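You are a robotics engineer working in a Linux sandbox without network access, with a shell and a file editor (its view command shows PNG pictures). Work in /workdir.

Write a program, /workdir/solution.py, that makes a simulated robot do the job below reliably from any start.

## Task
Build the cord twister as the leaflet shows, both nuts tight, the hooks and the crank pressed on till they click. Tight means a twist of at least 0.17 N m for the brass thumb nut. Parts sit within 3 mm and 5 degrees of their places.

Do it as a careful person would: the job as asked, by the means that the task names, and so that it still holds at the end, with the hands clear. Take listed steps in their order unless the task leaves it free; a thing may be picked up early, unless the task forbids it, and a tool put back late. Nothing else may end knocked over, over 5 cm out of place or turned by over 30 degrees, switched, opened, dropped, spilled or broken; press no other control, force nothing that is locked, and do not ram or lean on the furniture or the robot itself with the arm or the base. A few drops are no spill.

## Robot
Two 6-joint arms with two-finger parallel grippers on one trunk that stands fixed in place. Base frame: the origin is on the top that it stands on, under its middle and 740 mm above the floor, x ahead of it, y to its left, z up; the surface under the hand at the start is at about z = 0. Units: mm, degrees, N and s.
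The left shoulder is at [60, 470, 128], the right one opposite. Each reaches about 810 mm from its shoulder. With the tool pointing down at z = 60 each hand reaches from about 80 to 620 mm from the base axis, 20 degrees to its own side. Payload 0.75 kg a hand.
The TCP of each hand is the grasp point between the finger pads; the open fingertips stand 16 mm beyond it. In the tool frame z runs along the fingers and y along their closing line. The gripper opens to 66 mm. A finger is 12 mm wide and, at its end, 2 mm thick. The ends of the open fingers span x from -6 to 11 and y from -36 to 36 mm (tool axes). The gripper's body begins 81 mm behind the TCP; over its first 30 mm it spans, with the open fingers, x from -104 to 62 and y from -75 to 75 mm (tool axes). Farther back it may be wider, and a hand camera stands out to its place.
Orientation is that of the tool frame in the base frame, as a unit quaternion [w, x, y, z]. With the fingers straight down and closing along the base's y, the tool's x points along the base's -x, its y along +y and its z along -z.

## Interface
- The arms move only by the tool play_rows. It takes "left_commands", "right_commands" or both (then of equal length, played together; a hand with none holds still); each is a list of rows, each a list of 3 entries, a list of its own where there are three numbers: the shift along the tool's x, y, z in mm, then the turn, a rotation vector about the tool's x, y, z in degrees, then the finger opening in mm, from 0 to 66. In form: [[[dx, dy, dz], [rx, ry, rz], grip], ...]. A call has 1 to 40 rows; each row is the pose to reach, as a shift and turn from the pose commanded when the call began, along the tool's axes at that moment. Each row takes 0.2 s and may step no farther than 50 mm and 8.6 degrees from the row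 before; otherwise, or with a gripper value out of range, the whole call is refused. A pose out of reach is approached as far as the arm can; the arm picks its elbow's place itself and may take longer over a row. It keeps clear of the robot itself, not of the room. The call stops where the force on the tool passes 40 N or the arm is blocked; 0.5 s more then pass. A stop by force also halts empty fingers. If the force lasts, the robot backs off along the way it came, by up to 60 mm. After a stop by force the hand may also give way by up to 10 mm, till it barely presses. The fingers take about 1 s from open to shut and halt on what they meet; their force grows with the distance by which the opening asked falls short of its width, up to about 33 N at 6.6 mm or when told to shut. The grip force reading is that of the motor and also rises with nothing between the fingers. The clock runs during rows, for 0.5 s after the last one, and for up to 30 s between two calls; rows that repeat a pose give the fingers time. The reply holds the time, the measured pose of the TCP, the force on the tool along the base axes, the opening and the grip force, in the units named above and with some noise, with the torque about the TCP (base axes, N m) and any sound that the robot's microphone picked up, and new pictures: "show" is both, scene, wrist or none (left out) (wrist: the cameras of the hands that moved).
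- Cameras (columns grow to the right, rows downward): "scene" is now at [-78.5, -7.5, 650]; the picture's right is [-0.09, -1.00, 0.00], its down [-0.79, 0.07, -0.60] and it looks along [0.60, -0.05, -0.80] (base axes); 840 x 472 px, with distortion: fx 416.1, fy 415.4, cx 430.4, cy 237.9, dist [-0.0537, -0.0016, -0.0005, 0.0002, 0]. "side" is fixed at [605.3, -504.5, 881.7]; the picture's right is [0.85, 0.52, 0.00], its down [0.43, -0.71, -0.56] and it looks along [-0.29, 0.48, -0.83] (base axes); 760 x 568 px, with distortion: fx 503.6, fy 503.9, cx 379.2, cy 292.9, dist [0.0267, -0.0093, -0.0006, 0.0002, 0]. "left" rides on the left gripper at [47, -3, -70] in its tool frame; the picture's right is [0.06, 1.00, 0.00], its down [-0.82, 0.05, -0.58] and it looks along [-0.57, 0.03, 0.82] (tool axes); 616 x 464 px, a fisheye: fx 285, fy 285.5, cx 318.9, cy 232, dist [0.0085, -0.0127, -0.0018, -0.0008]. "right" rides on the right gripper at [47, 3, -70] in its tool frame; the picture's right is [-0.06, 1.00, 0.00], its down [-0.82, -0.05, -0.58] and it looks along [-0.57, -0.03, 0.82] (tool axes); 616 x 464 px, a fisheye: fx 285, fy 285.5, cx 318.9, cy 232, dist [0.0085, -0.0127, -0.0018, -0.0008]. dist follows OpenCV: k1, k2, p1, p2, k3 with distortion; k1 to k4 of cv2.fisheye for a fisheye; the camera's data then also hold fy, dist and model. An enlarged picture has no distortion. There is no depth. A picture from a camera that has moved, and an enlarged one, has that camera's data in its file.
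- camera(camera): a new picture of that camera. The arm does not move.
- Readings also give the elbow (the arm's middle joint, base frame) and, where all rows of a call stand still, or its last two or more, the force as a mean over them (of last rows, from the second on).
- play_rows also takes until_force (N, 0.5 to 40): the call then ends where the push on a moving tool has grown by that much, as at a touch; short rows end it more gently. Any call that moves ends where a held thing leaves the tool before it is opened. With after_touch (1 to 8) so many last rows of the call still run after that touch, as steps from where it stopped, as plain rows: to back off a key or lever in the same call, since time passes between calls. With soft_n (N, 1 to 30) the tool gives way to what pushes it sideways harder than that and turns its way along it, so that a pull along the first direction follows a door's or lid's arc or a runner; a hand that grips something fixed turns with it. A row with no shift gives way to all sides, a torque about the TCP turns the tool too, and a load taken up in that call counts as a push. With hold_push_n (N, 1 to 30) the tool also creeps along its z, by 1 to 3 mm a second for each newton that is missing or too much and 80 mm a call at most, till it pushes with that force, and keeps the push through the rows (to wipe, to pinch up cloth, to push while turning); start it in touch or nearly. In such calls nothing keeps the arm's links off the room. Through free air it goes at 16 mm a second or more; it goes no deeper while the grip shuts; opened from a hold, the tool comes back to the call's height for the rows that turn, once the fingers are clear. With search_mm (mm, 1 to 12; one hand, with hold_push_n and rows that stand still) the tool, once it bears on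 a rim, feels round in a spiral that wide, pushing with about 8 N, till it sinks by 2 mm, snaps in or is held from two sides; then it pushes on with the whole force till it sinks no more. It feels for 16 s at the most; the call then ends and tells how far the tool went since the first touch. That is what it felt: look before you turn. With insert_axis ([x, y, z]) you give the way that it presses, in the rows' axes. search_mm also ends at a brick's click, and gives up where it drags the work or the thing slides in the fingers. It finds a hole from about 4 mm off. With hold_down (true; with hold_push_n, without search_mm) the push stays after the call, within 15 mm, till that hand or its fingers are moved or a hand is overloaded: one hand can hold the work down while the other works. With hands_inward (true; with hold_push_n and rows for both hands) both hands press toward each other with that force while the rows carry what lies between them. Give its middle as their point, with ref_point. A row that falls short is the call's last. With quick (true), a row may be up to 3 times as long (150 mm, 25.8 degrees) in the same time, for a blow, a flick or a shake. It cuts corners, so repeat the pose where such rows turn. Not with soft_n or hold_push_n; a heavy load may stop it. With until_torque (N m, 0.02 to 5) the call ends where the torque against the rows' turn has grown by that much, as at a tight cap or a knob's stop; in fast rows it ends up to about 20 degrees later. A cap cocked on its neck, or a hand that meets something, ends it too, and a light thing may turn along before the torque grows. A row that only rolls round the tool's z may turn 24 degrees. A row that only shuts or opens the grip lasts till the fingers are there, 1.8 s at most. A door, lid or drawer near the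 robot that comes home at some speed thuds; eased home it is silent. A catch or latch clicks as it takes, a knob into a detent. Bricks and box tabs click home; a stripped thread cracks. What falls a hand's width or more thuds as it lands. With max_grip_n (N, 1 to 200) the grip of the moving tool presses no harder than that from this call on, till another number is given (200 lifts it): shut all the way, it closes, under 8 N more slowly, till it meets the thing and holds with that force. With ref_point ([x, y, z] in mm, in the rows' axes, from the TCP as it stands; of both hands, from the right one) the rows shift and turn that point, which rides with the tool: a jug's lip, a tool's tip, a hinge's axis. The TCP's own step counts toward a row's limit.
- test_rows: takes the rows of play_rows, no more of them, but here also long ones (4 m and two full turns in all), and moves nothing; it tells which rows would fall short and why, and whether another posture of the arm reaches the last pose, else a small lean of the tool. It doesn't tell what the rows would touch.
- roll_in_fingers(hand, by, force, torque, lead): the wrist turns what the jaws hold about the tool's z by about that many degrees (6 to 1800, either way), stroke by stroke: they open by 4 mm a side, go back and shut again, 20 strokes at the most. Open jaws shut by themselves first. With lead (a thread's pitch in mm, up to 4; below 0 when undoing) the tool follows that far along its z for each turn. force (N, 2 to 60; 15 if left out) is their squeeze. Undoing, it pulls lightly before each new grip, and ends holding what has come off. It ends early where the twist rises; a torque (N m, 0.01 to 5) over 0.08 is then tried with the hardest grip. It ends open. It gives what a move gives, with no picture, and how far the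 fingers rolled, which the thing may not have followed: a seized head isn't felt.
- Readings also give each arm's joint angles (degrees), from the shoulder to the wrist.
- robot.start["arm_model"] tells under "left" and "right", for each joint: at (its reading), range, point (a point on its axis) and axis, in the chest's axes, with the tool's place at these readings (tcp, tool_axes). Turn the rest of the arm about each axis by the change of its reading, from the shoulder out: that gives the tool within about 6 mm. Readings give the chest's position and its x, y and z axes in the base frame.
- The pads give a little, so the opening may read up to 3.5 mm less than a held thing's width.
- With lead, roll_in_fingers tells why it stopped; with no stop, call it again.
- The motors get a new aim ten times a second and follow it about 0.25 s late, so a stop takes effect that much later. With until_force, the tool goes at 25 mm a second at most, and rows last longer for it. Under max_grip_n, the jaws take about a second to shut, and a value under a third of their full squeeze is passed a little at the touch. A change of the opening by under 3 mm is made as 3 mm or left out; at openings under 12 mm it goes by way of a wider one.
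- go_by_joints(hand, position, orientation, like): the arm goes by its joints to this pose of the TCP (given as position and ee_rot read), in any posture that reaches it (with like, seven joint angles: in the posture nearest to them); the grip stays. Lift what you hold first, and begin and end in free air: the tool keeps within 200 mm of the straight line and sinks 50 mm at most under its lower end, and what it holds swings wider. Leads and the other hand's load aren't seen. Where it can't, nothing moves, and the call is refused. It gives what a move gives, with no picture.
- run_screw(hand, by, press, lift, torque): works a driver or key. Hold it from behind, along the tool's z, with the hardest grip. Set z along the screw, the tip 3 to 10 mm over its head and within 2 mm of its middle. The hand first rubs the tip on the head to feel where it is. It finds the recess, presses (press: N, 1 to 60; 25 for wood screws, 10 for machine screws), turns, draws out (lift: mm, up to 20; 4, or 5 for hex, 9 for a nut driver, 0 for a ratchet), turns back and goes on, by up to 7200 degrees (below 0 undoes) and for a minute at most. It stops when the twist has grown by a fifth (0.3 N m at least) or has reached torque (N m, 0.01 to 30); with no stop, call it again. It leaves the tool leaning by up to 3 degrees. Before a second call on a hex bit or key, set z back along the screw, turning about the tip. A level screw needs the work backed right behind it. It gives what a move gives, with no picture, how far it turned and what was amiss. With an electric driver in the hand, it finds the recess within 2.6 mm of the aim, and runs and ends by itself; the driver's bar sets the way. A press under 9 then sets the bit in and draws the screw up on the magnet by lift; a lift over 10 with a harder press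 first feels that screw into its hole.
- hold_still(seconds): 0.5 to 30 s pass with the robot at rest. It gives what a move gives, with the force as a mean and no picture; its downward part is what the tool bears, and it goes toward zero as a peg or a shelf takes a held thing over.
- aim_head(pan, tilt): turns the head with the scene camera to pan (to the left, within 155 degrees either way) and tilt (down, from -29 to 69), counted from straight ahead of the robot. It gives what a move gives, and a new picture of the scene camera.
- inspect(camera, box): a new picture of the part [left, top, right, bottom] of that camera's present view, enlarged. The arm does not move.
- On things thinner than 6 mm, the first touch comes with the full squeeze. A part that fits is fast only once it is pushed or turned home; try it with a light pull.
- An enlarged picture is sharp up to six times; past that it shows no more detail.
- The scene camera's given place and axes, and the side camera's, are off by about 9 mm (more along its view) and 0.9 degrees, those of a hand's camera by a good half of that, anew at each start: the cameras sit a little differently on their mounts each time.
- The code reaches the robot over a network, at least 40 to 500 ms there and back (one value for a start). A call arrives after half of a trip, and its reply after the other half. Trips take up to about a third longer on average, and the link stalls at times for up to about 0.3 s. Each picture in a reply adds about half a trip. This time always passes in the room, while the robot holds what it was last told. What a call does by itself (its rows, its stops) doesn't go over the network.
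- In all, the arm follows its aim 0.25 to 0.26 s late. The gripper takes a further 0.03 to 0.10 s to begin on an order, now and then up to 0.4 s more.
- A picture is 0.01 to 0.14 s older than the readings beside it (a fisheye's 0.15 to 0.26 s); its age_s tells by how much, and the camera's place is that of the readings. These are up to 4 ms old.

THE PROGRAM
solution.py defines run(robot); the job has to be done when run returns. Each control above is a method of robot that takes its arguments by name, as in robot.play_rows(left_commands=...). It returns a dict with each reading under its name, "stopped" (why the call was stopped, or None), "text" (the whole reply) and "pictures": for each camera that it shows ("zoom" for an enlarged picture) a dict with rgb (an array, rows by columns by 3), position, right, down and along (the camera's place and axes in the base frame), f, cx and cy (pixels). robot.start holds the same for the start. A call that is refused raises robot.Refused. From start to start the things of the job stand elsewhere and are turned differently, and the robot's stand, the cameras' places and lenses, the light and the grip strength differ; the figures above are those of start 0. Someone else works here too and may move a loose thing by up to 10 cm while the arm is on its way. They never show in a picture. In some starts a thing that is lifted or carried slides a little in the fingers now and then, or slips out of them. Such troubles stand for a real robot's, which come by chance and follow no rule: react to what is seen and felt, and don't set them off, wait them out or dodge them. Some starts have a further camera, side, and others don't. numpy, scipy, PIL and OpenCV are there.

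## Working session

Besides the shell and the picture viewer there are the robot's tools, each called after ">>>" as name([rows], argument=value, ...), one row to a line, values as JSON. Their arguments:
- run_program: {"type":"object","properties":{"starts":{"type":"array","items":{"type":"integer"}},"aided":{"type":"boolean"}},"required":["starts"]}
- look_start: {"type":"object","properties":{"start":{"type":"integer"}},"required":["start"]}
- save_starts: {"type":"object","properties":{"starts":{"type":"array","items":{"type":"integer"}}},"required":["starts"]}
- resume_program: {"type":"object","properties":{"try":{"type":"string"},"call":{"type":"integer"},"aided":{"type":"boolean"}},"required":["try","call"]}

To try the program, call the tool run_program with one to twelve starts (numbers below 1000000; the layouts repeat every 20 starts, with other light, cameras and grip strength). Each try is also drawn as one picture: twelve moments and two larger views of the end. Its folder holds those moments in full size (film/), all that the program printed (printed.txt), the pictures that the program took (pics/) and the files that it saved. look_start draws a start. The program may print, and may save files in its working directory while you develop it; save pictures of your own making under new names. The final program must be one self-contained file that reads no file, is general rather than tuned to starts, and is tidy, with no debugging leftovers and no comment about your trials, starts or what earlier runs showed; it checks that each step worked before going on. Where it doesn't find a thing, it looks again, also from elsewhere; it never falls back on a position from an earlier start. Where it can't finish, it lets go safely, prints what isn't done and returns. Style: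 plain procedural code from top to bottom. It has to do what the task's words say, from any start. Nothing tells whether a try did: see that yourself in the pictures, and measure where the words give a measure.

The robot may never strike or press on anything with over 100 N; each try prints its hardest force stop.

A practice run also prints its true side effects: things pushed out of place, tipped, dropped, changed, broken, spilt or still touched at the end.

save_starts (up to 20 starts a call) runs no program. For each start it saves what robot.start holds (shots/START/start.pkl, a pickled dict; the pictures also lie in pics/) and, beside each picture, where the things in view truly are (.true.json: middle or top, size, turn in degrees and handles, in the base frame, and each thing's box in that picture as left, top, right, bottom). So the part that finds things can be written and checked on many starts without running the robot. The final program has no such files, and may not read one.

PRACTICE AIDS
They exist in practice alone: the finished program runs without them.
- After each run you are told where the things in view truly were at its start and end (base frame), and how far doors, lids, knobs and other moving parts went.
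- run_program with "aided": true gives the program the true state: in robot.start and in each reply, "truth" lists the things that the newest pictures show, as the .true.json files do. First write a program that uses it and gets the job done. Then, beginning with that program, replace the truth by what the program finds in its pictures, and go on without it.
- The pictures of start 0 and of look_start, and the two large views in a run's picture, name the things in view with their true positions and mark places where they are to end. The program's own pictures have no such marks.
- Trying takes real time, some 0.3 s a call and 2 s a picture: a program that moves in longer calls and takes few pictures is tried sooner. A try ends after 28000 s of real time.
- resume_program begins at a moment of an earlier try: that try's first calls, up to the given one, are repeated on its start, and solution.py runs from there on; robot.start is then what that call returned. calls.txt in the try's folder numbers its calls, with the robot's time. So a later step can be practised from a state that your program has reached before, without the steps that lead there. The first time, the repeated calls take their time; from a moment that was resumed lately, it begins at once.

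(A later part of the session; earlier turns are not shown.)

View /workdir/tmp/m0.png

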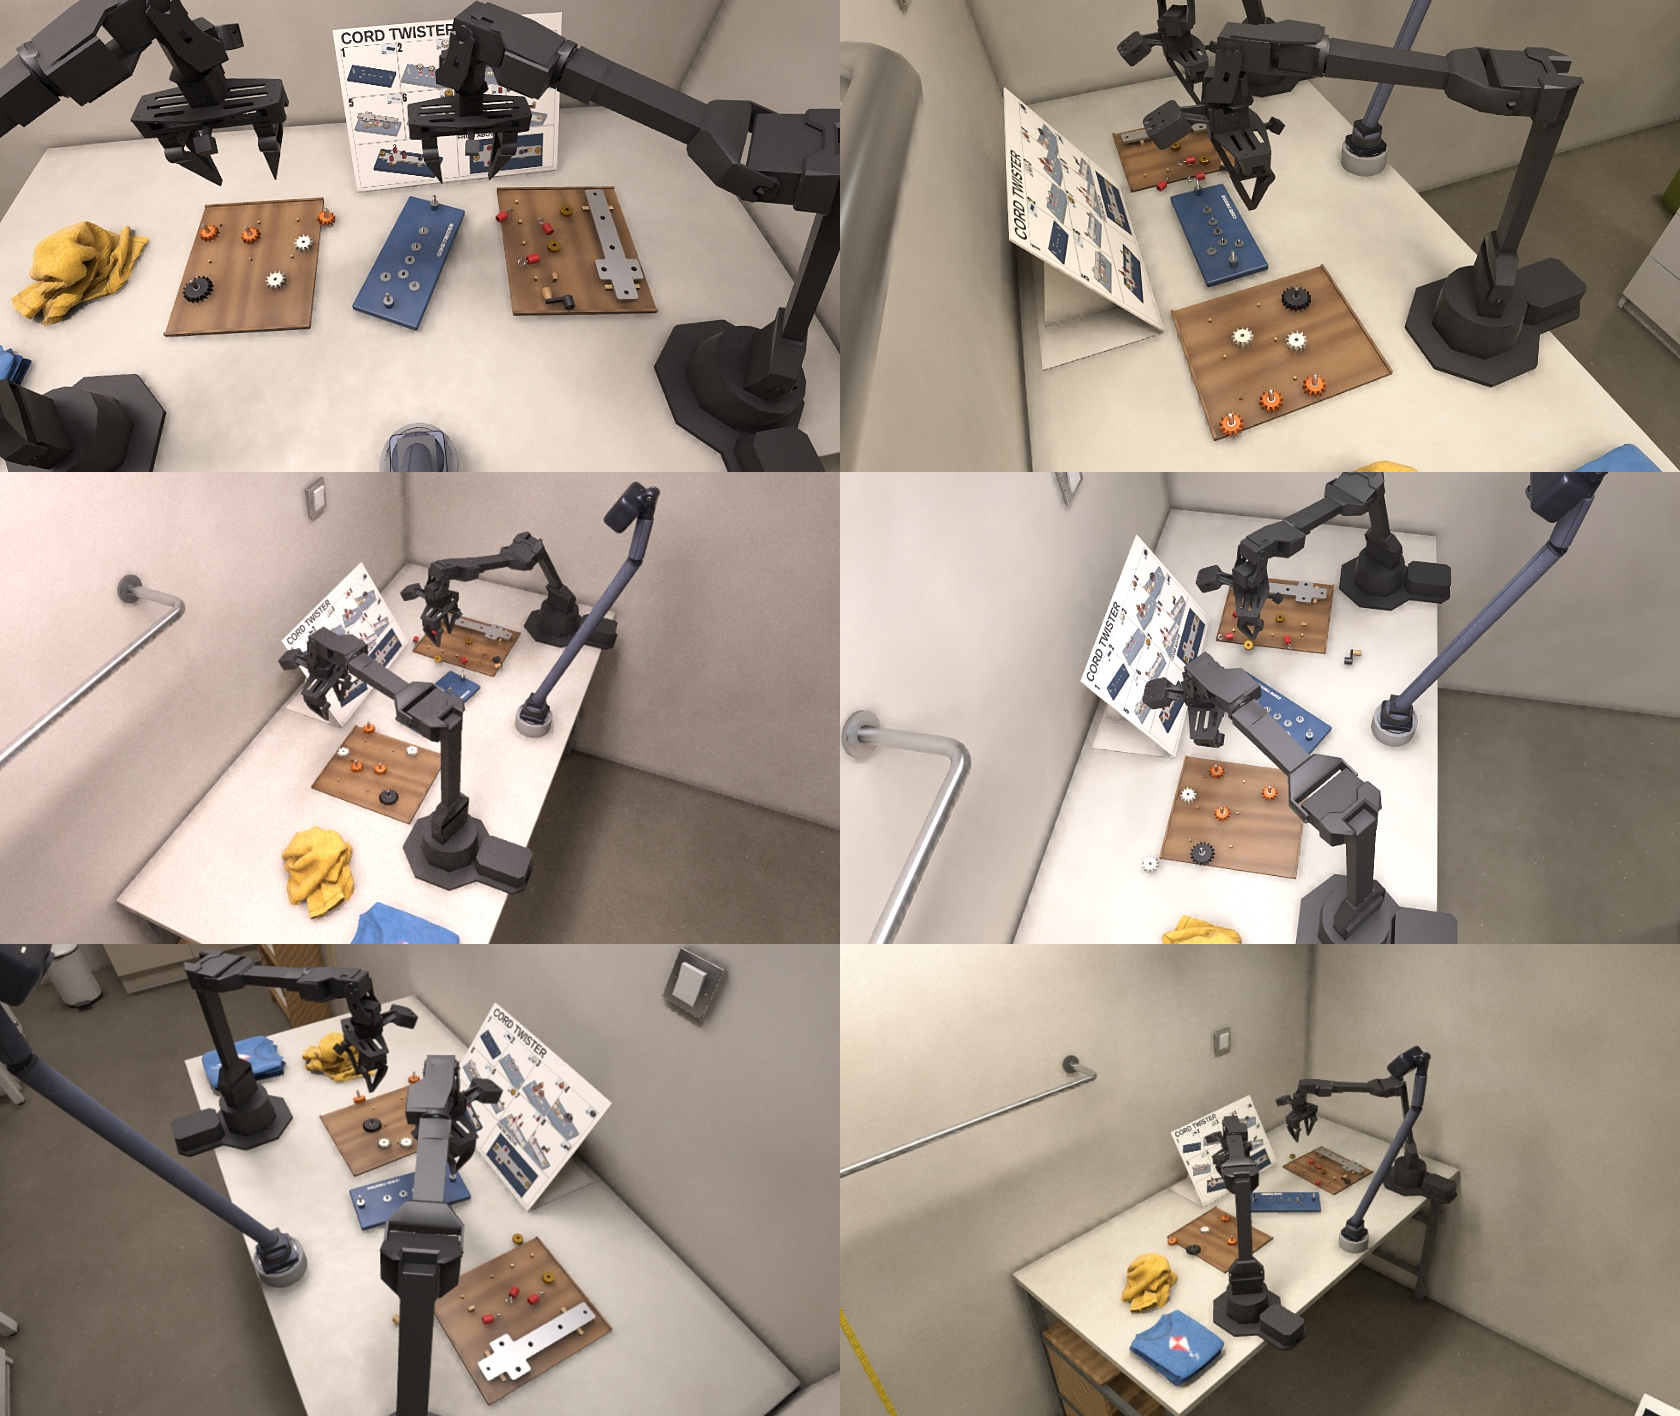

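View /workdir/tmp/m6.png

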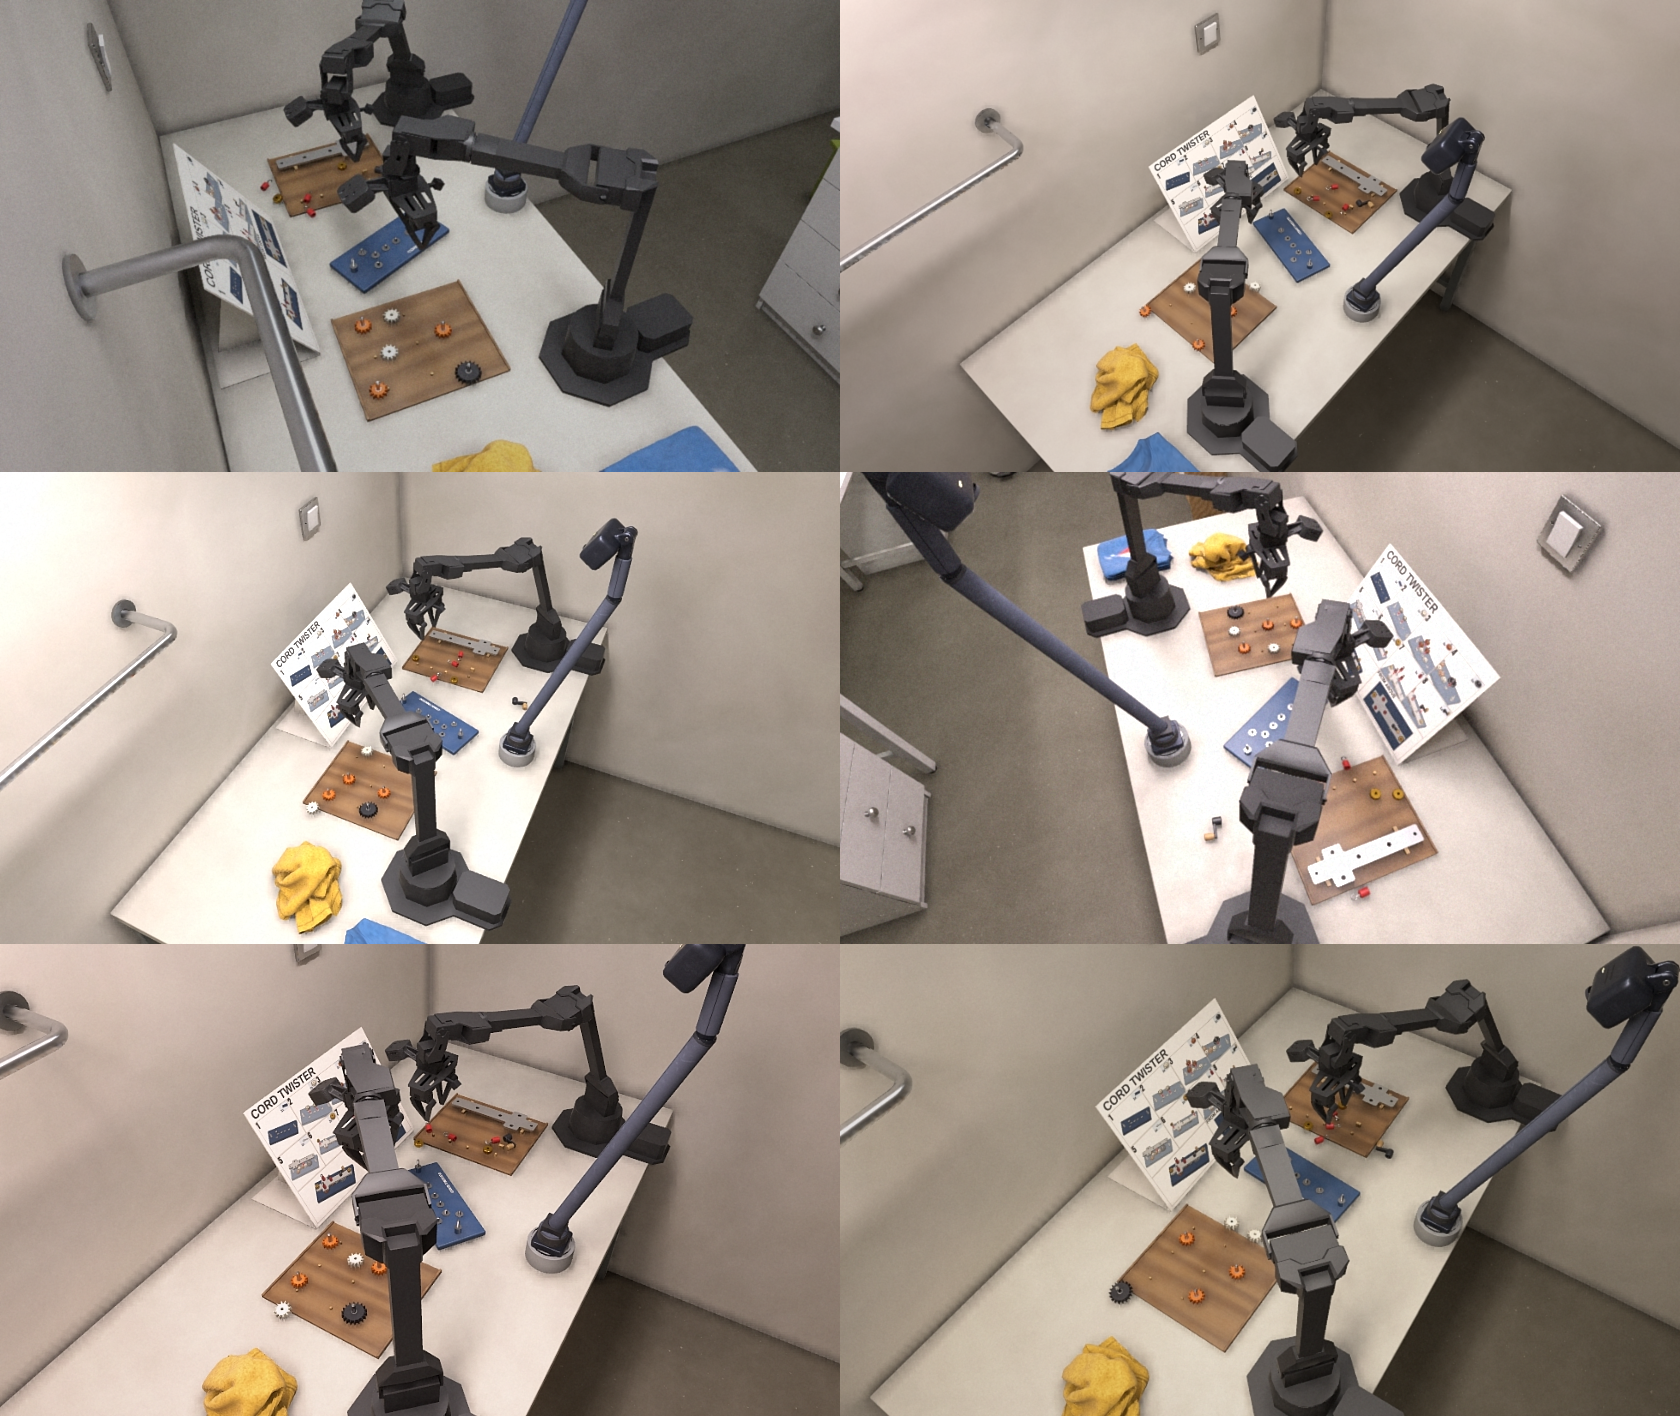

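View /workdir/tmp/m12.png

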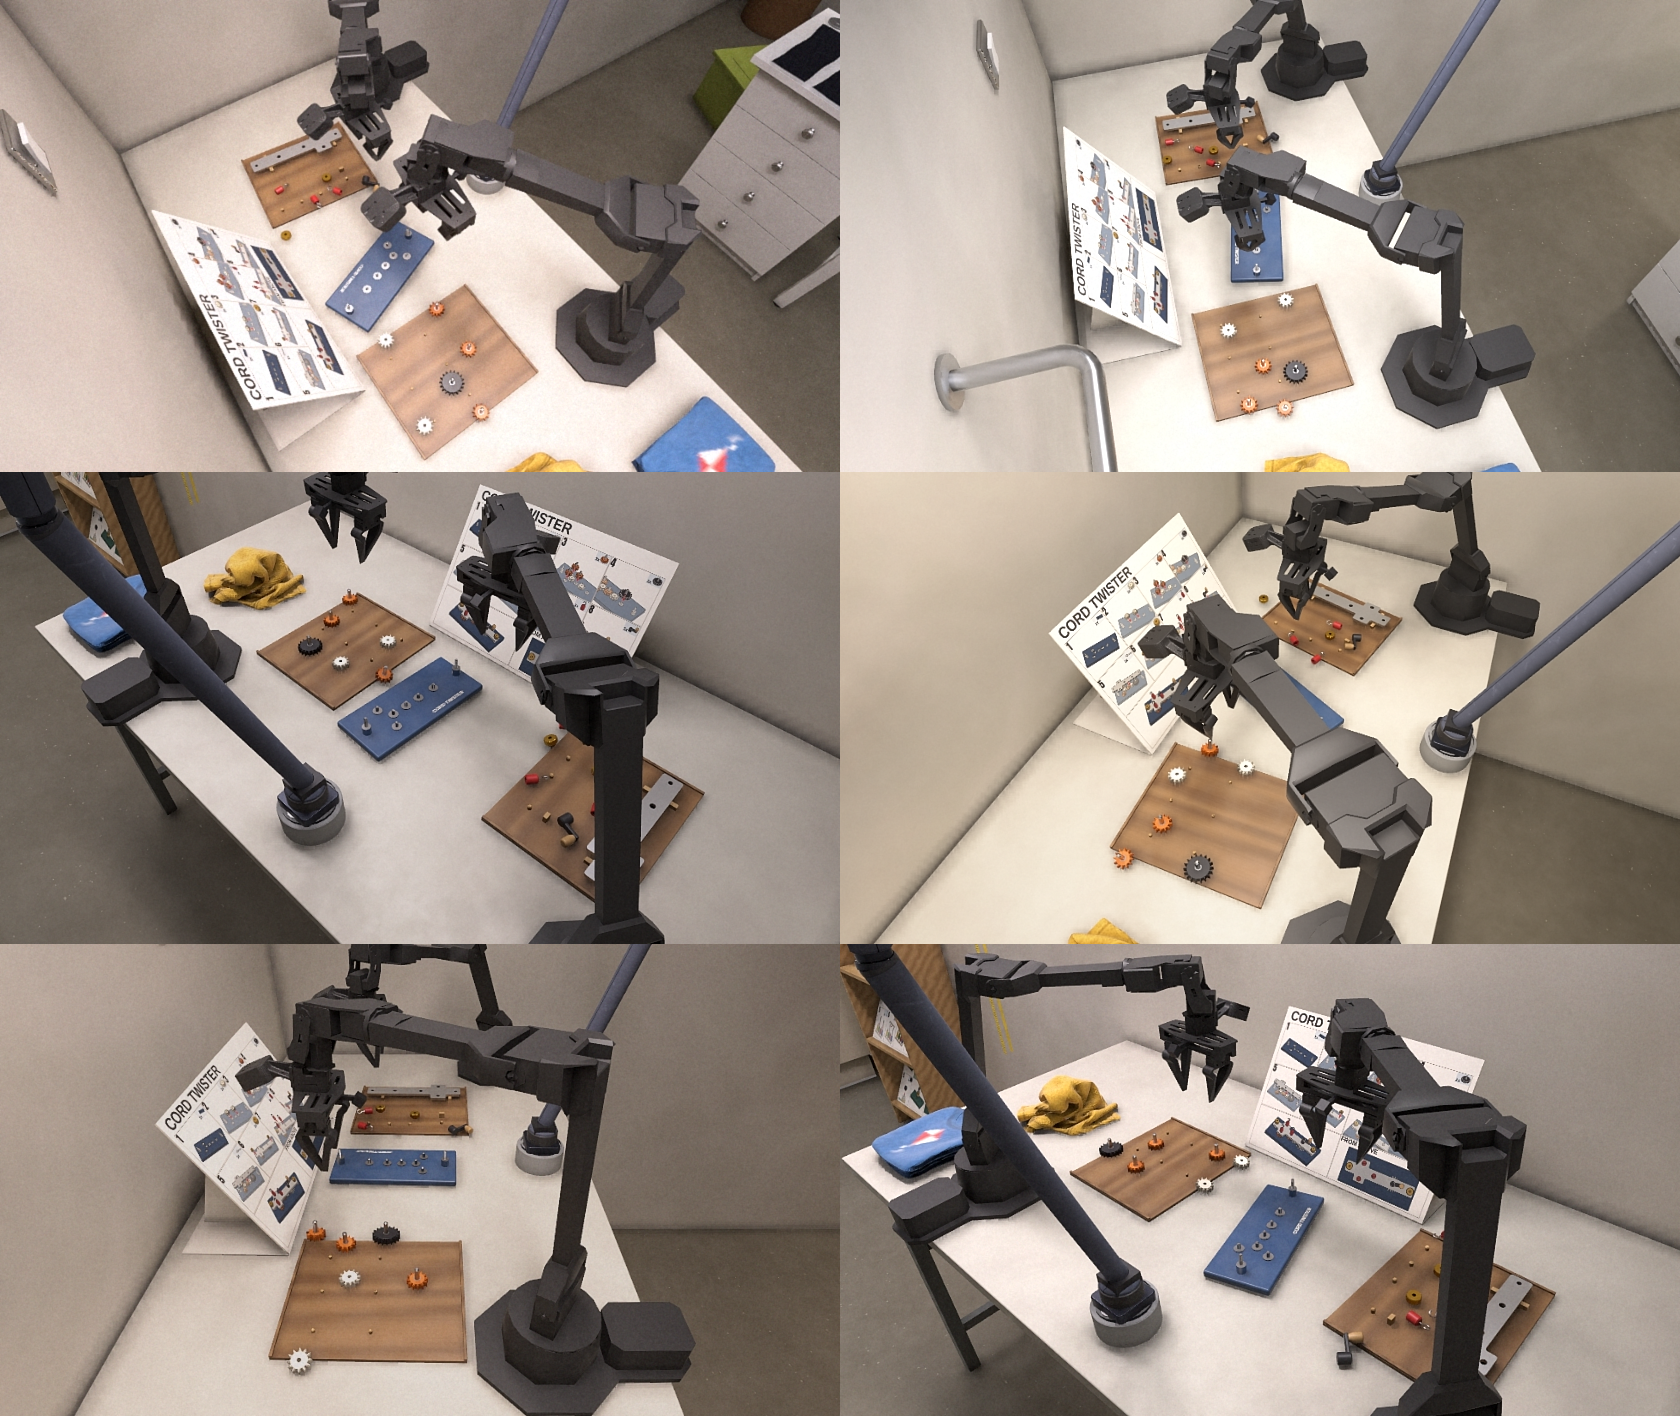

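```bash
cd /workdir; python3 -c "
import pickle,json,glob,numpy as np
for i in range(20):
    d=pickle.load(open(f'shots/{i}/start.pkl','rb'))
    print('==',i,d['left_position'],d['right_position'],d.get('head pan, tilt'),d['chest position'], d['chest axes'][0])
    for c,p in d['pictures'].items():
        print('   ',c,p['position'],p['along'],p['f'],p['cx'],p['cy'],p['dist'],p['rgb'].shape)
"
```

```text
== 0 [301.9, 184.7, 283.7] [339.1, -96.4, 213.8] [-5.2, 52.9] [0.0, 0.0, 127.9] [1.0, 0.0004, 0.0]
    scene [-78.5  -7.5 650. ] [ 0.6007 -0.0544 -0.7977] 416.1 430.4 237.9 [-0.0537 -0.0016 -0.0005  0.0002  0.    ] (472, 840, 3)
    right [292.2 -91.8 284.6] [ 0.5646 -0.045  -0.8242] 285.0 318.9 232.0 [ 0.0085 -0.0127 -0.0018 -0.0008] (464, 616, 3)
    left [256.1 181.8 354.3] [ 0.5649  0.0429 -0.8241] 285.0 318.9 232.0 [ 0.0085 -0.0127 -0.0018 -0.0008] (464, 616, 3)
    side [ 605.3 -504.5  881.7] [-0.2894  0.4768 -0.83  ] 503.6 379.2 292.9 [ 0.0267 -0.0093 -0.0006  0.0002  0.    ] (568, 760, 3)
== 1 [375.3, 282.2, 247.8] [348.6, -55.8, 212.9] None [0.1, 0.2, 128.2] [1.0, 0.0004, 0.0]
    scene [543.6 825.2 685.3] [-0.2738 -0.674  -0.6861] 525.7 430.4 237.9 [-0.0537 -0.0016 -0.0005  0.0002  0.    ] (472, 840, 3)
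    right [301.9 -51.4 283.7] [ 0.5663 -0.0424 -0.8231] 285.0 318.9 232.0 [ 0.0085 -0.0127 -0.0018 -0.0008] (464, 616, 3)
    left [329.5 279.8 318.5] [ 0.5627  0.041  -0.8257] 285.0 318.9 232.0 [ 0.0085 -0.0127 -0.0018 -0.0008] (464, 616, 3)
    side [  -8.5  302.4 1035.6] [ 0.3289 -0.1391 -0.9341] 697.2 379.2 292.9 [ 0.0267 -0.0093 -0.0006  0.0002  0.    ] (568, 760, 3)
== 2 [409.4, 364.9, 243.4] [287.8, -19.3, 213.0] None [-0.1, 0.1, 128.0] [1.0, 0.0, 0.0]
    scene [-220.3 1215.2 1246.4] [ 0.2888 -0.6626 -0.6911] 619.4 430.4 237.9 [-0.0537 -0.0016 -0.0005  0.0002  0.    ] (472, 840, 3)
    right [240.9 -14.5 283.7] [ 0.566  -0.043  -0.8233] 285.0 318.9 232.0 [ 0.0085 -0.0127 -0.0018 -0.0008] (464, 616, 3)
    left [363.6 362.4 314.3] [ 0.5623  0.0419 -0.8259] 285.0 318.9 232.0 [ 0.0085 -0.0127 -0.0018 -0.0008] (464, 616, 3)
    side [-242.4  530.8  766.8] [ 0.523  -0.4787 -0.7053] 724.8 379.2 292.9 [ 0.0267 -0.0093 -0.0006  0.0002  0.    ] (568, 760, 3)
== 3 [368.5, 194.8, 215.0] [340.6, -91.3, 213.7] None [-0.0, 0.1, 127.9] [1.0, 0.0004, 0.0]
    scene [ 174.3  785.  1191.8] [ 0.0723 -0.5426 -0.8368] 619.4 430.4 237.9 [-0.0537 -0.0016 -0.0005  0.0002  0.    ] (472, 840, 3)
    right [293.7 -86.7 284.3] [ 0.5635 -0.0444 -0.825 ] 285.0 318.9 232.0 [ 0.0085 -0.0127 -0.0018 -0.0008] (464, 616, 3)
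    left [322.7 192.  285.7] [ 0.5643  0.0407 -0.8246] 285.0 318.9 232.0 [ 0.0085 -0.0127 -0.0018 -0.0008] (464, 616, 3)
    side [-133.7 -125.  1395.7] [ 0.2963  0.0964 -0.9502] 774.8 379.2 292.9 [ 0.0267 -0.0093 -0.0006  0.0002  0.    ] (568, 760, 3)
== 4 [299.7, 187.4, 249.0] [347.0, -60.6, 214.1] None [0.1, 0.0, 127.9] [1.0, 0.0, 0.0]
    scene [  26.7 -570.6  864.4] [ 0.2974  0.555  -0.7769] 474.6 430.4 237.9 [-0.0537 -0.0016 -0.0005  0.0002  0.    ] (472, 840, 3)
    right [299.7 -56.  284.3] [ 0.5657 -0.0413 -0.8236] 285.0 318.9 232.0 [ 0.0085 -0.0127 -0.0018 -0.0008] (464, 616, 3)
    left [253.9 184.7 319.5] [ 0.5666  0.0439 -0.8229] 285.0 318.9 232.0 [ 0.0085 -0.0127 -0.0018 -0.0008] (464, 616, 3)
    side [-222.5  589.2  681.4] [ 0.611  -0.5172 -0.5993] 774.8 379.2 292.9 [ 0.0267 -0.0093 -0.0006  0.0002  0.    ] (568, 760, 3)
== 5 [371.6, 187.7, 214.6] [374.4, -181.9, 215.4] None [0.1, 0.0, 128.2] [1.0, 0.0, 0.0]
    scene [-860.  1438.2 1333.6] [ 0.5419 -0.6407 -0.5439] 619.4 430.4 237.9 [-0.0537 -0.0016 -0.0005  0.0002  0.    ] (472, 840, 3)
    right [ 327.7 -177.6  286. ] [ 0.5654 -0.042  -0.8237] 285.0 318.9 232.0 [ 0.0085 -0.0127 -0.0018 -0.0008] (464, 616, 3)
    left [325.9 185.4 285.6] [ 0.5623  0.037  -0.8262] 285.0 318.9 232.0 [ 0.0085 -0.0127 -0.0018 -0.0008] (464, 616, 3)
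    side [-192.4  611.5  675.4] [ 0.5679 -0.5826 -0.5815] 670.6 379.2 292.9 [ 0.0267 -0.0093 -0.0006  0.0002  0.    ] (568, 760, 3)
== 6 [336.7, 247.2, 248.5] [345.9, -67.9, 213.7] None [-0.0, -0.1, 128.0] [1.0, 0.0004, 0.0]
    scene [613.1 961.4 981.6] [-0.2844 -0.6541 -0.7009] 619.4 430.4 237.9 [-0.0537 -0.0016 -0.0005  0.0002  0.    ] (472, 840, 3)
    right [299.2 -63.5 284.3] [ 0.5665 -0.0418 -0.823 ] 285.0 318.9 232.0 [ 0.0085 -0.0127 -0.0018 -0.0008] (464, 616, 3)
    left [291.2 244.8 319.2] [ 0.5656  0.0425 -0.8236] 285.0 318.9 232.0 [ 0.0085 -0.0127 -0.0018 -0.0008] (464, 616, 3)
    side [  72.5  -46.5 1070.5] [ 0.2291  0.1417 -0.963 ] 650.3 379.2 292.9 [ 0.0267 -0.0093 -0.0006  0.0002  0.    ] (568, 760, 3)
== 7 [329.3, 123.1, 214.7] [322.2, -143.4, 245.5] None [0.1, 0.1, 128.1] [1.0, 0.0, 0.0]
    scene [-452.   858.  1470.8] [ 0.4137 -0.4581 -0.7867] 619.4 430.4 237.9 [-0.0537 -0.0016 -0.0005  0.0002  0.    ] (472, 840, 3)
    right [ 275.4 -139.1  316.2] [ 0.5676 -0.0427 -0.8222] 285.0 318.9 232.0 [ 0.0085 -0.0127 -0.0018 -0.0008] (464, 616, 3)
    left [283.9 120.6 285.1] [ 0.5659  0.0405 -0.8235] 285.0 318.9 232.0 [ 0.0085 -0.0127 -0.0018 -0.0008] (464, 616, 3)
    side [505.5 499.3 939.8] [-0.1988 -0.4281 -0.8816] 554.0 379.2 292.9 [ 0.0267 -0.0093 -0.0006  0.0002  0.    ] (568, 760, 3)
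== 8 [353.8, 221.7, 215.2] [331.1, -121.5, 249.3] None [-0.0, 0.0, 128.1] [1.0, 0.0, 0.0]
    scene [-255.7 1139.3 1308.9] [ 0.3029 -0.6417 -0.7046] 619.4 430.4 237.9 [-0.0537 -0.0016 -0.0005  0.0002  0.    ] (472, 840, 3)
    right [ 284.3 -116.9  319.8] [ 0.5652 -0.0434 -0.8239] 285.0 318.9 232.0 [ 0.0085 -0.0127 -0.0018 -0.0008] (464, 616, 3)
    left [308.  219.  285.9] [ 0.5647  0.0424 -0.8242] 285.0 318.9 232.0 [ 0.0085 -0.0127 -0.0018 -0.0008] (464, 616, 3)
    side [-552.4  763.9  825.1] [ 0.6545 -0.5427 -0.5265] 774.8 379.2 292.9 [ 0.0267 -0.0093 -0.0006  0.0002  0.    ] (568, 760, 3)
== 9 [308.7, 171.2, 259.6] [334.0, -110.0, 214.1] None [0.2, 0.0, 128.0] [1.0, 0.0, 0.0]
    scene [  63.8 -540.3  912.1] [ 0.1912  0.5053 -0.8415] 442.1 430.4 237.9 [-0.0537 -0.0016 -0.0005  0.0002  0.    ] (472, 840, 3)
    right [ 287.6 -105.6  284.5] [ 0.5622 -0.044  -0.8258] 285.0 318.9 232.0 [ 0.0085 -0.0127 -0.0018 -0.0008] (464, 616, 3)
    left [262.8 168.5 330.6] [ 0.5635  0.0425 -0.8249] 285.0 318.9 232.0 [ 0.0085 -0.0127 -0.0018 -0.0008] (464, 616, 3)
    side [-168.5  803.4 1019.3] [ 0.3159 -0.5997 -0.7353] 774.8 379.2 292.9 [ 0.0267 -0.0093 -0.0006  0.0002  0.    ] (568, 760, 3)
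== 10 [304.4, 178.9, 283.3] [338.4, -96.7, 213.7] None [-0.0, 0.1, 128.0] [1.0, 0.0004, 0.0]
    scene [-212.5  887.3  991.6] [ 0.3569 -0.6498 -0.6711] 619.4 430.4 237.9 [-0.0537 -0.0016 -0.0005  0.0002  0.    ] (472, 840, 3)
    right [291.9 -92.2 284.4] [ 0.5621 -0.0418 -0.826 ] 285.0 318.9 232.0 [ 0.0085 -0.0127 -0.0018 -0.0008] (464, 616, 3)
    left [258.6 176.  354.3] [ 0.5644  0.0424 -0.8244] 285.0 318.9 232.0 [ 0.0085 -0.0127 -0.0018 -0.0008] (464, 616, 3)
    side [488.1 769.3 650.7] [-0.3055 -0.7092 -0.6354] 611.9 379.2 292.9 [ 0.0267 -0.0093 -0.0006  0.0002  0.    ] (568, 760, 3)
== 11 [333.0, 252.5, 277.8] [288.4, -13.2, 213.7] None [0.2, 0.1, 128.0] [1.0, 0.0, 0.0]
    scene [ -99.3  834.8 1168.2] [ 0.3306 -0.5121 -0.7928] 619.4 430.4 237.9 [-0.0537 -0.0016 -0.0005  0.0002  0.    ] (472, 840, 3)
    right [241.5  -8.6 284.1] [ 0.5664 -0.0471 -0.8228] 285.0 318.9 232.0 [ 0.0085 -0.0127 -0.0018 -0.0008] (464, 616, 3)
    left [287.4 249.9 348.7] [ 0.5632  0.0407 -0.8252] 285.0 318.9 232.0 [ 0.0085 -0.0127 -0.0018 -0.0008] (464, 616, 3)
    side [ 588.2 -421.6  899.7] [-0.2309  0.4852 -0.8434] 509.8 379.2 292.9 [ 0.0267 -0.0093 -0.0006  0.0002  0.    ] (568, 760, 3)
== 12 [300.0, 187.1, 300.9] [282.0, -59.4, 249.2] None [-0.1, -0.1, 128.0] [1.0, 0.0, 0.0]
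    scene [547.  518.1 934.4] [-0.2944 -0.4111 -0.8628] 472.1 430.4 237.9 [-0.0537 -0.0016 -0.0005  0.0002  0.    ] (472, 840, 3)
    right [234.9 -54.8 319.2] [ 0.5706 -0.0425 -0.8202] 285.0 318.9 232.0 [ 0.0085 -0.0127 -0.0018 -0.0008] (464, 616, 3)
    left [254.2 184.3 371.5] [ 0.5679  0.0427 -0.8219] 285.0 318.9 232.0 [ 0.0085 -0.0127 -0.0018 -0.0008] (464, 616, 3)
    side [-593.2 1065.1 1153.3] [ 0.5305 -0.5942 -0.6046] 774.8 379.2 292.9 [ 0.0267 -0.0093 -0.0006  0.0002  0.    ] (568, 760, 3)
== 13 [376.1, 179.2, 214.8] [340.8, -89.4, 214.1] None [-0.1, 0.0, 128.0] [1.0, 0.0004, 0.0]
    scene [ 504.2  849.6 1167.3] [-0.1547 -0.5576 -0.8156] 619.4 430.4 237.9 [-0.0537 -0.0016 -0.0005  0.0002  0.    ] (472, 840, 3)
    right [294.5 -85.2 284.2] [ 0.5654 -0.0416 -0.8237] 285.0 318.9 232.0 [ 0.0085 -0.0127 -0.0018 -0.0008] (464, 616, 3)
    left [330.7 176.4 285.6] [ 0.564   0.0429 -0.8247] 285.0 318.9 232.0 [ 0.0085 -0.0127 -0.0018 -0.0008] (464, 616, 3)
    side [-256.3  979.9 1473. ] [ 0.3146 -0.5122 -0.7992] 774.8 379.2 292.9 [ 0.0267 -0.0093 -0.0006  0.0002  0.    ] (568, 760, 3)
== 14 [289.7, 203.4, 273.5] [342.6, -82.3, 213.8] None [-0.2, -0.0, 128.0] [1.0, 0.0004, 0.0]
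    scene [-265.2 -488.4  790.5] [ 0.5205  0.477  -0.7082] 586.1 430.4 237.9 [-0.0537 -0.0016 -0.0005  0.0002  0.    ] (472, 840, 3)
    right [296.  -77.8 284.5] [ 0.5654 -0.0436 -0.8237] 285.0 318.9 232.0 [ 0.0085 -0.0127 -0.0018 -0.0008] (464, 616, 3)
    left [243.6 200.7 344.1] [ 0.5694  0.0408 -0.821 ] 285.0 318.9 232.0 [ 0.0085 -0.0127 -0.0018 -0.0008] (464, 616, 3)
    side [525.8 630.3 789.8] [-0.3245 -0.5594 -0.7627] 583.6 379.2 292.9 [ 0.0267 -0.0093 -0.0006  0.0002  0.    ] (568, 760, 3)
== 15 [365.1, 248.9, 215.6] [345.8, -70.5, 214.4] None [-0.2, 0.1, 128.1] [1.0, 0.0004, 0.0]
    scene [103.  671.2 828.9] [ 0.2432 -0.5915 -0.7687] 515.1 430.4 237.9 [-0.0537 -0.0016 -0.0005  0.0002  0.    ] (472, 840, 3)
    right [299.2 -66.1 284.9] [ 0.5655 -0.0409 -0.8237] 285.0 318.9 232.0 [ 0.0085 -0.0127 -0.0018 -0.0008] (464, 616, 3)
    left [319.4 246.3 286.3] [ 0.5648  0.0409 -0.8243] 285.0 318.9 232.0 [ 0.0085 -0.0127 -0.0018 -0.0008] (464, 616, 3)
    side [ -50.6  -75.8 1036.4] [ 0.3617  0.1546 -0.9194] 650.1 379.2 292.9 [ 0.0267 -0.0093 -0.0006  0.0002  0.    ] (568, 760, 3)
== 16 [380.8, 278.6, 215.1] [344.5, -73.9, 213.9] None [0.1, 0.1, 127.8] [1.0, 0.0004, 0.0]
    scene [211.  903.7 621.2] [ 0.006  -0.7986 -0.6018] 501.7 430.4 237.9 [-0.0537 -0.0016 -0.0005  0.0002  0.    ] (472, 840, 3)
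    right [297.8 -69.7 284.6] [ 0.565  -0.0416 -0.824 ] 285.0 318.9 232.0 [ 0.0085 -0.0127 -0.0018 -0.0008] (464, 616, 3)
    left [335.2 276.2 286. ] [ 0.5618  0.0404 -0.8263] 285.0 318.9 232.0 [ 0.0085 -0.0127 -0.0018 -0.0008] (464, 616, 3)
    side [-250.8  174.9 1350.1] [ 0.3804 -0.0505 -0.9234] 774.8 379.2 292.9 [ 0.0267 -0.0093 -0.0006  0.0002  0.    ] (568, 760, 3)
== 17 [320.2, 147.1, 214.8] [318.9, -150.3, 215.1] None [0.1, -0.1, 128.0] [1.0, 0.0, 0.0]
    scene [-328.9 -567.6  685.8] [ 0.6307  0.5116 -0.5836] 619.4 430.4 237.9 [-0.0537 -0.0016 -0.0005  0.0002  0.    ] (472, 840, 3)
    right [ 272.1 -145.8  285.8] [ 0.5679 -0.0423 -0.822 ] 285.0 318.9 232.0 [ 0.0085 -0.0127 -0.0018 -0.0008] (464, 616, 3)
    left [274.3 144.2 285.6] [ 0.5678  0.0448 -0.822 ] 285.0 318.9 232.0 [ 0.0085 -0.0127 -0.0018 -0.0008] (464, 616, 3)
    side [-494.4  781.   871.8] [ 0.5839 -0.5919 -0.5556] 774.8 379.2 292.9 [ 0.0267 -0.0093 -0.0006  0.0002  0.    ] (568, 760, 3)
== 18 [368.9, 193.0, 214.3] [343.8, -76.9, 213.7] None [0.2, 0.1, 127.9] [1.0, 0.0004, 0.0]
    scene [-314.2 -562.   701.2] [ 0.6032  0.5409 -0.5861] 592.1 430.4 237.9 [-0.0537 -0.0016 -0.0005  0.0002  0.    ] (472, 840, 3)
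    right [296.9 -72.4 284.3] [ 0.566  -0.0427 -0.8232] 285.0 318.9 232.0 [ 0.0085 -0.0127 -0.0018 -0.0008] (464, 616, 3)
    left [323.5 190.2 285.4] [ 0.5633  0.0402 -0.8252] 285.0 318.9 232.0 [ 0.0085 -0.0127 -0.0018 -0.0008] (464, 616, 3)
    side [-199.2 -136.7 1394.6] [ 0.3391  0.1101 -0.9343] 774.8 379.2 292.9 [ 0.0267 -0.0093 -0.0006  0.0002  0.    ] (568, 760, 3)
== 19 [442.4, 380.1, 214.9] [284.4, -46.8, 245.1] None [0.0, 0.1, 128.0] [1.0, 0.0004, 0.0]
    scene [ -93.5  886.5 1085.4] [ 0.3442 -0.5962 -0.7253] 619.4 430.4 237.9 [-0.0537 -0.0016 -0.0005  0.0002  0.    ] (472, 840, 3)
    right [237.9 -42.1 315.8] [ 0.5654 -0.0444 -0.8236] 285.0 318.9 232.0 [ 0.0085 -0.0127 -0.0018 -0.0008] (464, 616, 3)
    left [397.  377.6 285.9] [ 0.5601  0.0385 -0.8275] 285.0 318.9 232.0 [ 0.0085 -0.0127 -0.0018 -0.0008] (464, 616, 3)
    side [ 610.2  921.4 1084.9] [-0.2417 -0.5941 -0.7673] 774.8 379.2 292.9 [ 0.0267 -0.0093 -0.0006  0.0002  0.    ] (568, 760, 3)
```

```bash
cd /workdir; python3 -c "
import pickle,json,glob,numpy as np
rows={}
for i in range(20):
    T={}
    for f in sorted(glob.glob(f'shots/{i}/pics/*.true.json')):
        for t in json.load(open(f))['things']:
            T[(t['name'],tuple(t['centre']))]=t
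    for (n,c),t in sorted(T.items()):
        rows.setdefault(n,[]).append((i,[int(x) for x in c],int(t['yaw']),int(t['tilt']),[int(x) for x in t['foot_top_z']],[int(x) for x in t['size']]))
for n,r in rows.items():
    print('##',n,len(r),set(tuple(x[-1]) for x in r))
    print('; '.join(' '.join(str(y) for y in x[:-1]) for x in r))
"
```

```text
Traceback (most recent call last):
  File "<string>", line 10, in <module>
    rows.setdefault(n,[]).append((i,[int(x) for x in c],int(t['yaw']),int(t['tilt']),[int(x) for x in t['foot_top_z']],[int(x) for x in t['size']]))
                                                            ~^^^^^^^
KeyError: 'yaw'
```

```bash
cd /workdir; python3 -c "
import pickle,json,glob,numpy as np
rows={}
for i in range(20):
    T={}
    for f in sorted(glob.glob(f'shots/{i}/pics/*.true.json')):
        for t in json.load(open(f))['things']:
            if 'yaw' not in t: 
                if i<2: print(t)
                continue
            T[(t['name'],tuple(t['centre']))]=t
    for (n,c),t in sorted(T.items()):
        rows.setdefault(n,[]).append((i,','.join(str(int(x)) for x in c),'y%d'%t['yaw'],('t%d'%t['tilt'] if t['tilt'] else ''),[int(x) for x in t['size']]))
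for n,r in rows.items():
    print('##',n,len(r),set(tuple(x[-1]) for x in r))
    print('; '.join(' '.join(str(y) for y in x[:-1]) for x in r))
"
```

```text
## black crank 20 {(46, 18, 40)}
0 229,-248,14 y91 t89; 1 287,-85,11 y-29 t90; 2 179,-199,16 y147 t89; 3 107,-190,8 y-90 t89; 4 176,-225,8 y-157 t89; 5 242,-305,14 y-4 t89; 6 225,-221,16 y-135 t89; 7 214,-309,14 y-112 t89; 8 54,-189,8 y-162 t89; 9 40,-223,8 y-100 t89; 10 231,-297,14 y157 t89; 11 199,-139,8 y10 t89; 12 252,-144,12 y139 t95; 13 215,-242,16 y30 t90; 14 241,-307,14 y-106 t89; 15 262,-219,14 y110 t89; 16 165,-108,16 y-147 t89; 17 159,-289,13 y43 t90; 18 181,-250,16 y178 t90; 19 260,-216,14 y29 t89
## brass thumb nut 40 {(24, 24, 14)}
0 330,-268,13 y-156 ; 0 410,-314,13 y80 ; 1 331,-128,13 y-98 ; 1 377,-207,13 y-23 ; 2 297,-266,13 y-108 ; 2 354,-149,11 y-175 t47; 3 303,-284,13 y130 ; 3 369,-186,10 y-7 t26; 4 460,-290,13 y-90 ; 4 463,-181,7 y-155 ; 5 342,-291,13 y170 ; 5 518,-311,7 y-156 ; 6 323,-272,13 y171 ; 6 503,-221,9 y-95 t23; 7 273,-200,13 y-45 ; 7 410,-213,13 y114 ; 8 274,-201,13 y30 ; 8 430,-248,13 y-23 ; 9 391,-277,13 y29 ; 9 436,-295,13 y-63 ; 10 263,-241,13 y-155 ; 10 431,-182,7 y-156 ; 11 356,-207,13 y59 ; 11 393,-98,13 y14 ; 12 331,-226,13 y-81 ; 12 490,-135,7 y-93 ; 13 359,-235,13 y99 ; 13 478,-235,13 y179 ; 14 372,-284,13 y-84 ; 14 378,-185,9 y-113 t25; 15 318,-217,13 y-93 ; 15 518,-286,7 y-140 ; 16 275,-181,13 y-161 ; 16 363,-211,13 y-27 ; 17 299,-310,13 y-83 ; 17 377,-316,13 y-91 ; 18 255,-264,13 y52 ; 18 267,-181,7 y176 ; 19 429,-133,7 y-36 ; 19 515,-247,9 y77 t22
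## cord twister bed 20 {(260, 116, 52)}
0 339,-14,26 y-25 ; 1 376,97,26 y-90 ; 2 275,29,26 y-105 ; 3 280,12,26 y-30 ; 4 316,38,26 y172 ; 5 328,-32,26 y42 ; 6 313,45,26 y-158 ; 7 290,-37,26 y-18 ; 8 264,-11,26 y-17 ; 9 258,-31,26 y30 ; 10 280,-13,26 y-36 ; 11 319,57,26 y174 ; 12 360,76,26 y22 ; 13 319,39,26 y76 ; 14 278,53,26 y-4 ; 15 348,8,26 y154 ; 16 309,32,26 y-1 ; 17 278,-39,26 y17 ; 18 262,29,26 y11 ; 19 317,0,26 y165 
## cover plate 20 {(244, 76, 6)}
0 333,-371,17 y-5 ; 1 365,-285,17 y0 ; 2 301,-343,17 y-2 ; 3 315,-385,17 y0 ; 4 365,-385,17 y0 ; 5 344,-400,17 y-5 ; 6 352,-342,17 y0 ; 7 315,-385,17 y0 ; 8 315,-385,17 y0 ; 9 315,-385,17 y0 ; 10 315,-385,17 y0 ; 11 365,-285,17 y0 ; 12 349,-350,17 y-6 ; 13 346,-348,17 y-3 ; 14 315,-385,17 y0 ; 15 322,-341,17 y-13 ; 16 282,-298,17 y-1 ; 17 312,-422,17 y-2 ; 18 314,-398,17 y-1 ; 19 367,-341,17 y1 
## large black gear 20 {(49, 49, 34)}
0 304,360,23 y26 ; 1 303,313,23 y165 ; 2 255,398,23 y27 ; 3 370,367,23 y70 ; 4 333,287,23 y-31 ; 5 380,387,23 y-75 ; 6 301,410,23 y-63 ; 7 365,151,22 y-21 t14; 8 283,349,23 y18 ; 9 278,355,23 y23 ; 10 267,339,23 y87 ; 11 480,511,21 y178 t9; 12 380,362,23 y-79 ; 13 330,391,23 y-94 ; 14 257,320,23 y86 ; 15 332,411,23 y67 ; 16 309,244,21 y38 t11; 17 277,389,23 y52 ; 18 305,358,23 y-87 ; 19 377,459,23 y170 
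## leaflet 8 {(420, 193, 265)}
0 617,-117,133 y-87 ; 2 579,15,133 y-91 ; 3 578,-54,133 y-89 ; 4 627,78,133 y-91 ; 9 570,-20,133 y-90 ; 10 570,-20,133 y-90 ; 14 576,-12,133 y-90 ; 18 570,-20,133 y-90 
## orange hook gear 60 {(34, 34, 34)}
0 413,285,23 y-134 ; 0 427,367,23 y-110 ; 0 442,144,20 y-16 t14; 1 345,474,23 y41 ; 1 412,473,23 y140 ; 1 476,486,23 y94 ; 2 316,326,23 y-140 ; 2 375,343,23 y-101 ; 2 411,207,23 y-170 ; 3 256,212,23 y-139 ; 3 347,274,23 y45 ; 3 378,178,23 y-148 ; 4 345,403,21 y-89 t17; 4 434,187,23 y-164 ; 4 519,410,17 y89 ; 5 311,272,23 y-89 ; 5 420,192,23 y116 ; 5 468,405,21 y-124 t15; 6 304,304,23 y132 ; 6 443,230,23 y-92 ; 6 465,378,23 y37 ; 7 250,386,23 y152 ; 7 257,255,23 y55 ; 7 438,412,20 y22 t12; 8 271,284,23 y19 ; 8 378,282,23 y-30 ; 8 400,350,23 y-90 ; 9 258,218,23 y86 ; 9 346,273,23 y-164 ; 9 421,252,23 y98 ; 10 287,220,23 y27 ; 10 409,330,23 y25 ; 10 418,213,23 y12 ; 11 305,339,23 y-36 ; 11 342,431,23 y-138 ; 11 444,332,23 y91 ; 12 312,327,23 y130 ; 12 313,219,23 y-156 ; 12 369,439,23 y81 ; 13 371,458,20 y170 t13; 13 389,362,23 y-13 ; 13 436,433,23 y-134 ; 14 299,145,21 y176 t15; 14 342,352,23 y140 ; 14 421,382,23 y136 ; 15 426,185,21 y84 t15; 15 428,364,23 y-70 ; 15 456,449,21 y171 t14; 16 250,353,23 y-23 ; 16 377,271,23 y-163 ; 16 435,242,20 y-179 t13; 17 267,297,23 y11 ; 17 349,330,23 y132 ; 17 400,200,23 y-90 ; 18 267,238,23 y74 ; 18 272,163,23 y-116 ; 18 400,415,22 y67 t19; 19 381,210,20 y-67 t12; 19 467,458,23 y-143 ; 19 471,332,23 y-141 
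## parts board 31 {(240, 280, 13), (240, 280, 19)}
0 339,-302,10 y-95 ; 1 365,-215,10 y-90 ; 1 365,375,7 y-90 ; 2 315,325,7 y-90 ; 3 316,267,7 y-90 ; 4 365,275,7 y-90 ; 5 350,-330,10 y-95 ; 5 365,275,7 y-90 ; 6 352,-272,10 y-90 ; 6 360,308,7 y-92 ; 7 315,-315,10 y-90 ; 7 315,275,7 y-90 ; 8 315,-315,10 y-90 ; 8 315,275,7 y-90 ; 9 307,271,7 y-95 ; 10 315,275,7 y-90 ; 11 365,-215,10 y-90 ; 11 365,375,7 y-90 ; 12 356,-280,10 y-96 ; 12 365,325,7 y-90 ; 13 350,-278,10 y-93 ; 13 365,325,7 y-90 ; 14 315,275,7 y-90 ; 15 338,-273,10 y-103 ; 15 355,313,7 y-88 ; 16 283,-228,10 y-91 ; 16 315,375,7 y-90 ; 17 314,-352,10 y-92 ; 17 315,275,7 y-90 ; 18 309,283,7 y-87 ; 19 360,346,7 y-93 
## plain white gear 40 {(34, 34, 12)}
0 309,225,12 y8 ; 0 384,183,12 y-176 ; 1 338,393,12 y-58 ; 1 413,354,12 y-169 ; 2 266,234,12 y75 ; 2 433,313,12 y-53 ; 3 427,244,12 y-164 ; 3 470,403,6 y-123 ; 4 332,211,12 y-7 ; 4 382,186,12 y-95 ; 5 354,148,10 y-59 t15; 5 428,287,12 y-32 ; 6 383,230,12 y-144 ; 6 418,310,12 y147 ; 7 265,148,10 y-110 t16; 7 400,275,12 y-90 ; 8 382,172,12 y17 ; 8 418,402,10 y0 t15; 9 252,286,12 y5 ; 9 332,189,12 y39 ; 10 342,227,12 y-179 ; 10 392,403,10 y-167 t15; 11 325,243,10 y-3 t12; 11 387,244,10 y52 t13; 12 438,214,12 y-8 ; 12 470,397,12 y171 ; 13 304,230,12 y-66 ; 13 438,268,12 y-19 ; 14 265,235,12 y-69 ; 14 374,213,12 y-124 ; 15 343,198,12 y95 ; 15 454,266,12 y-107 ; 16 359,351,12 y-169 ; 16 408,503,10 y-83 t15; 17 310,147,10 y5 t14; 17 414,146,10 y-156 t14; 18 332,192,12 y-23 ; 18 381,343,12 y-82 ; 19 300,405,12 y-58 ; 19 317,296,12 y130 
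## red hook 60 {(16, 16, 40)}
0 306,-214,14 y-167 t90; 0 381,-264,14 y108 t90; 0 415,-196,14 y34 t90; 1 366,-83,8 y92 t90; 1 371,-141,14 y88 t90; 1 432,-89,8 y-50 t90; 2 284,-178,14 y45 t90; 2 420,-272,14 y7 t90; 2 459,-203,8 y-168 t90; 3 271,-205,14 y-157 t90; 3 413,-294,14 y-26 t90; 3 432,-203,14 y105 t90; 4 316,-307,14 y76 t90; 4 373,-288,14 y-61 t90; 4 417,-313,14 y93 t90; 5 310,-218,14 y6 t91; 5 386,-301,14 y114 t90; 5 435,-317,14 y101 t90; 6 433,-196,14 y-30 t90; 6 445,-150,8 y15 t90; 6 514,-291,8 y-46 t90; 7 251,-248,14 y-172 t90; 7 339,-298,14 y143 t90; 7 353,-220,14 y134 t90; 8 300,-314,14 y-166 t90; 8 312,-276,14 y74 t90; 8 332,-194,14 y-31 t69; 9 268,-450,8 y-87 t90; 9 276,-226,14 y-19 t90; 9 365,-181,8 y171 t112; 10 270,-280,14 y139 t90; 10 375,-244,14 y78 t92; 10 443,-251,14 y37 t90; 11 339,-133,14 y-56 t90; 11 344,-85,8 y-28 t90; 11 354,-166,14 y-125 t90; 12 334,-183,14 y27 t90; 12 387,-173,14 y-178 t90; 12 435,-262,14 y-82 t90; 13 367,-190,14 y-131 t90; 13 403,-255,14 y52 t90; 13 453,-295,14 y-90 t90; 14 292,-218,14 y50 t90; 14 315,-318,14 y109 t90; 14 434,-190,8 y34 t90; 15 318,-144,8 y-21 t90; 15 323,-260,14 y82 t90; 15 395,-174,14 y44 t90; 16 388,-123,14 y-116 t90; 16 402,-198,14 y101 t90; 16 484,-171,8 y-79 t90; 17 261,-342,14 y-9 t90; 17 299,-354,14 y-114 t90; 17 461,-276,11 y-125 t80; 18 313,-226,14 y-39 t90; 18 337,-302,14 y56 t90; 18 465,-354,8 y176 t90; 19 355,-262,14 y-62 t90; 19 365,-139,10 y177 t109; 19 476,-96,8 y85 t90
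```

```bash
cd /workdir; cat > solution.py <<'EOF'
import numpy as np
def run(robot):
    r = robot.play_rows(right_commands=[[[0,-30*i,-10*i],[0,0,0],66] for i in range(1,11)], left_commands=[[[0,15*i,-5*i],[0,0,0],66] for i in range(1,11)], show="scene")
    print(r["text"])
    for box in ([325,5,570,195],[330,35,450,125],[440,25,565,115],[335,85,455,190],[445,80,565,180],[340,190,480,335],[490,180,660,320],[160,195,345,340]):
        r = robot.inspect(camera="scene", box=box)
        print(r["text"])
        print({k:(v if k!='rgb' else v.shape) for k,v in r["pictures"]["zoom"].items()})
EOF
```

```text
(no output)
```

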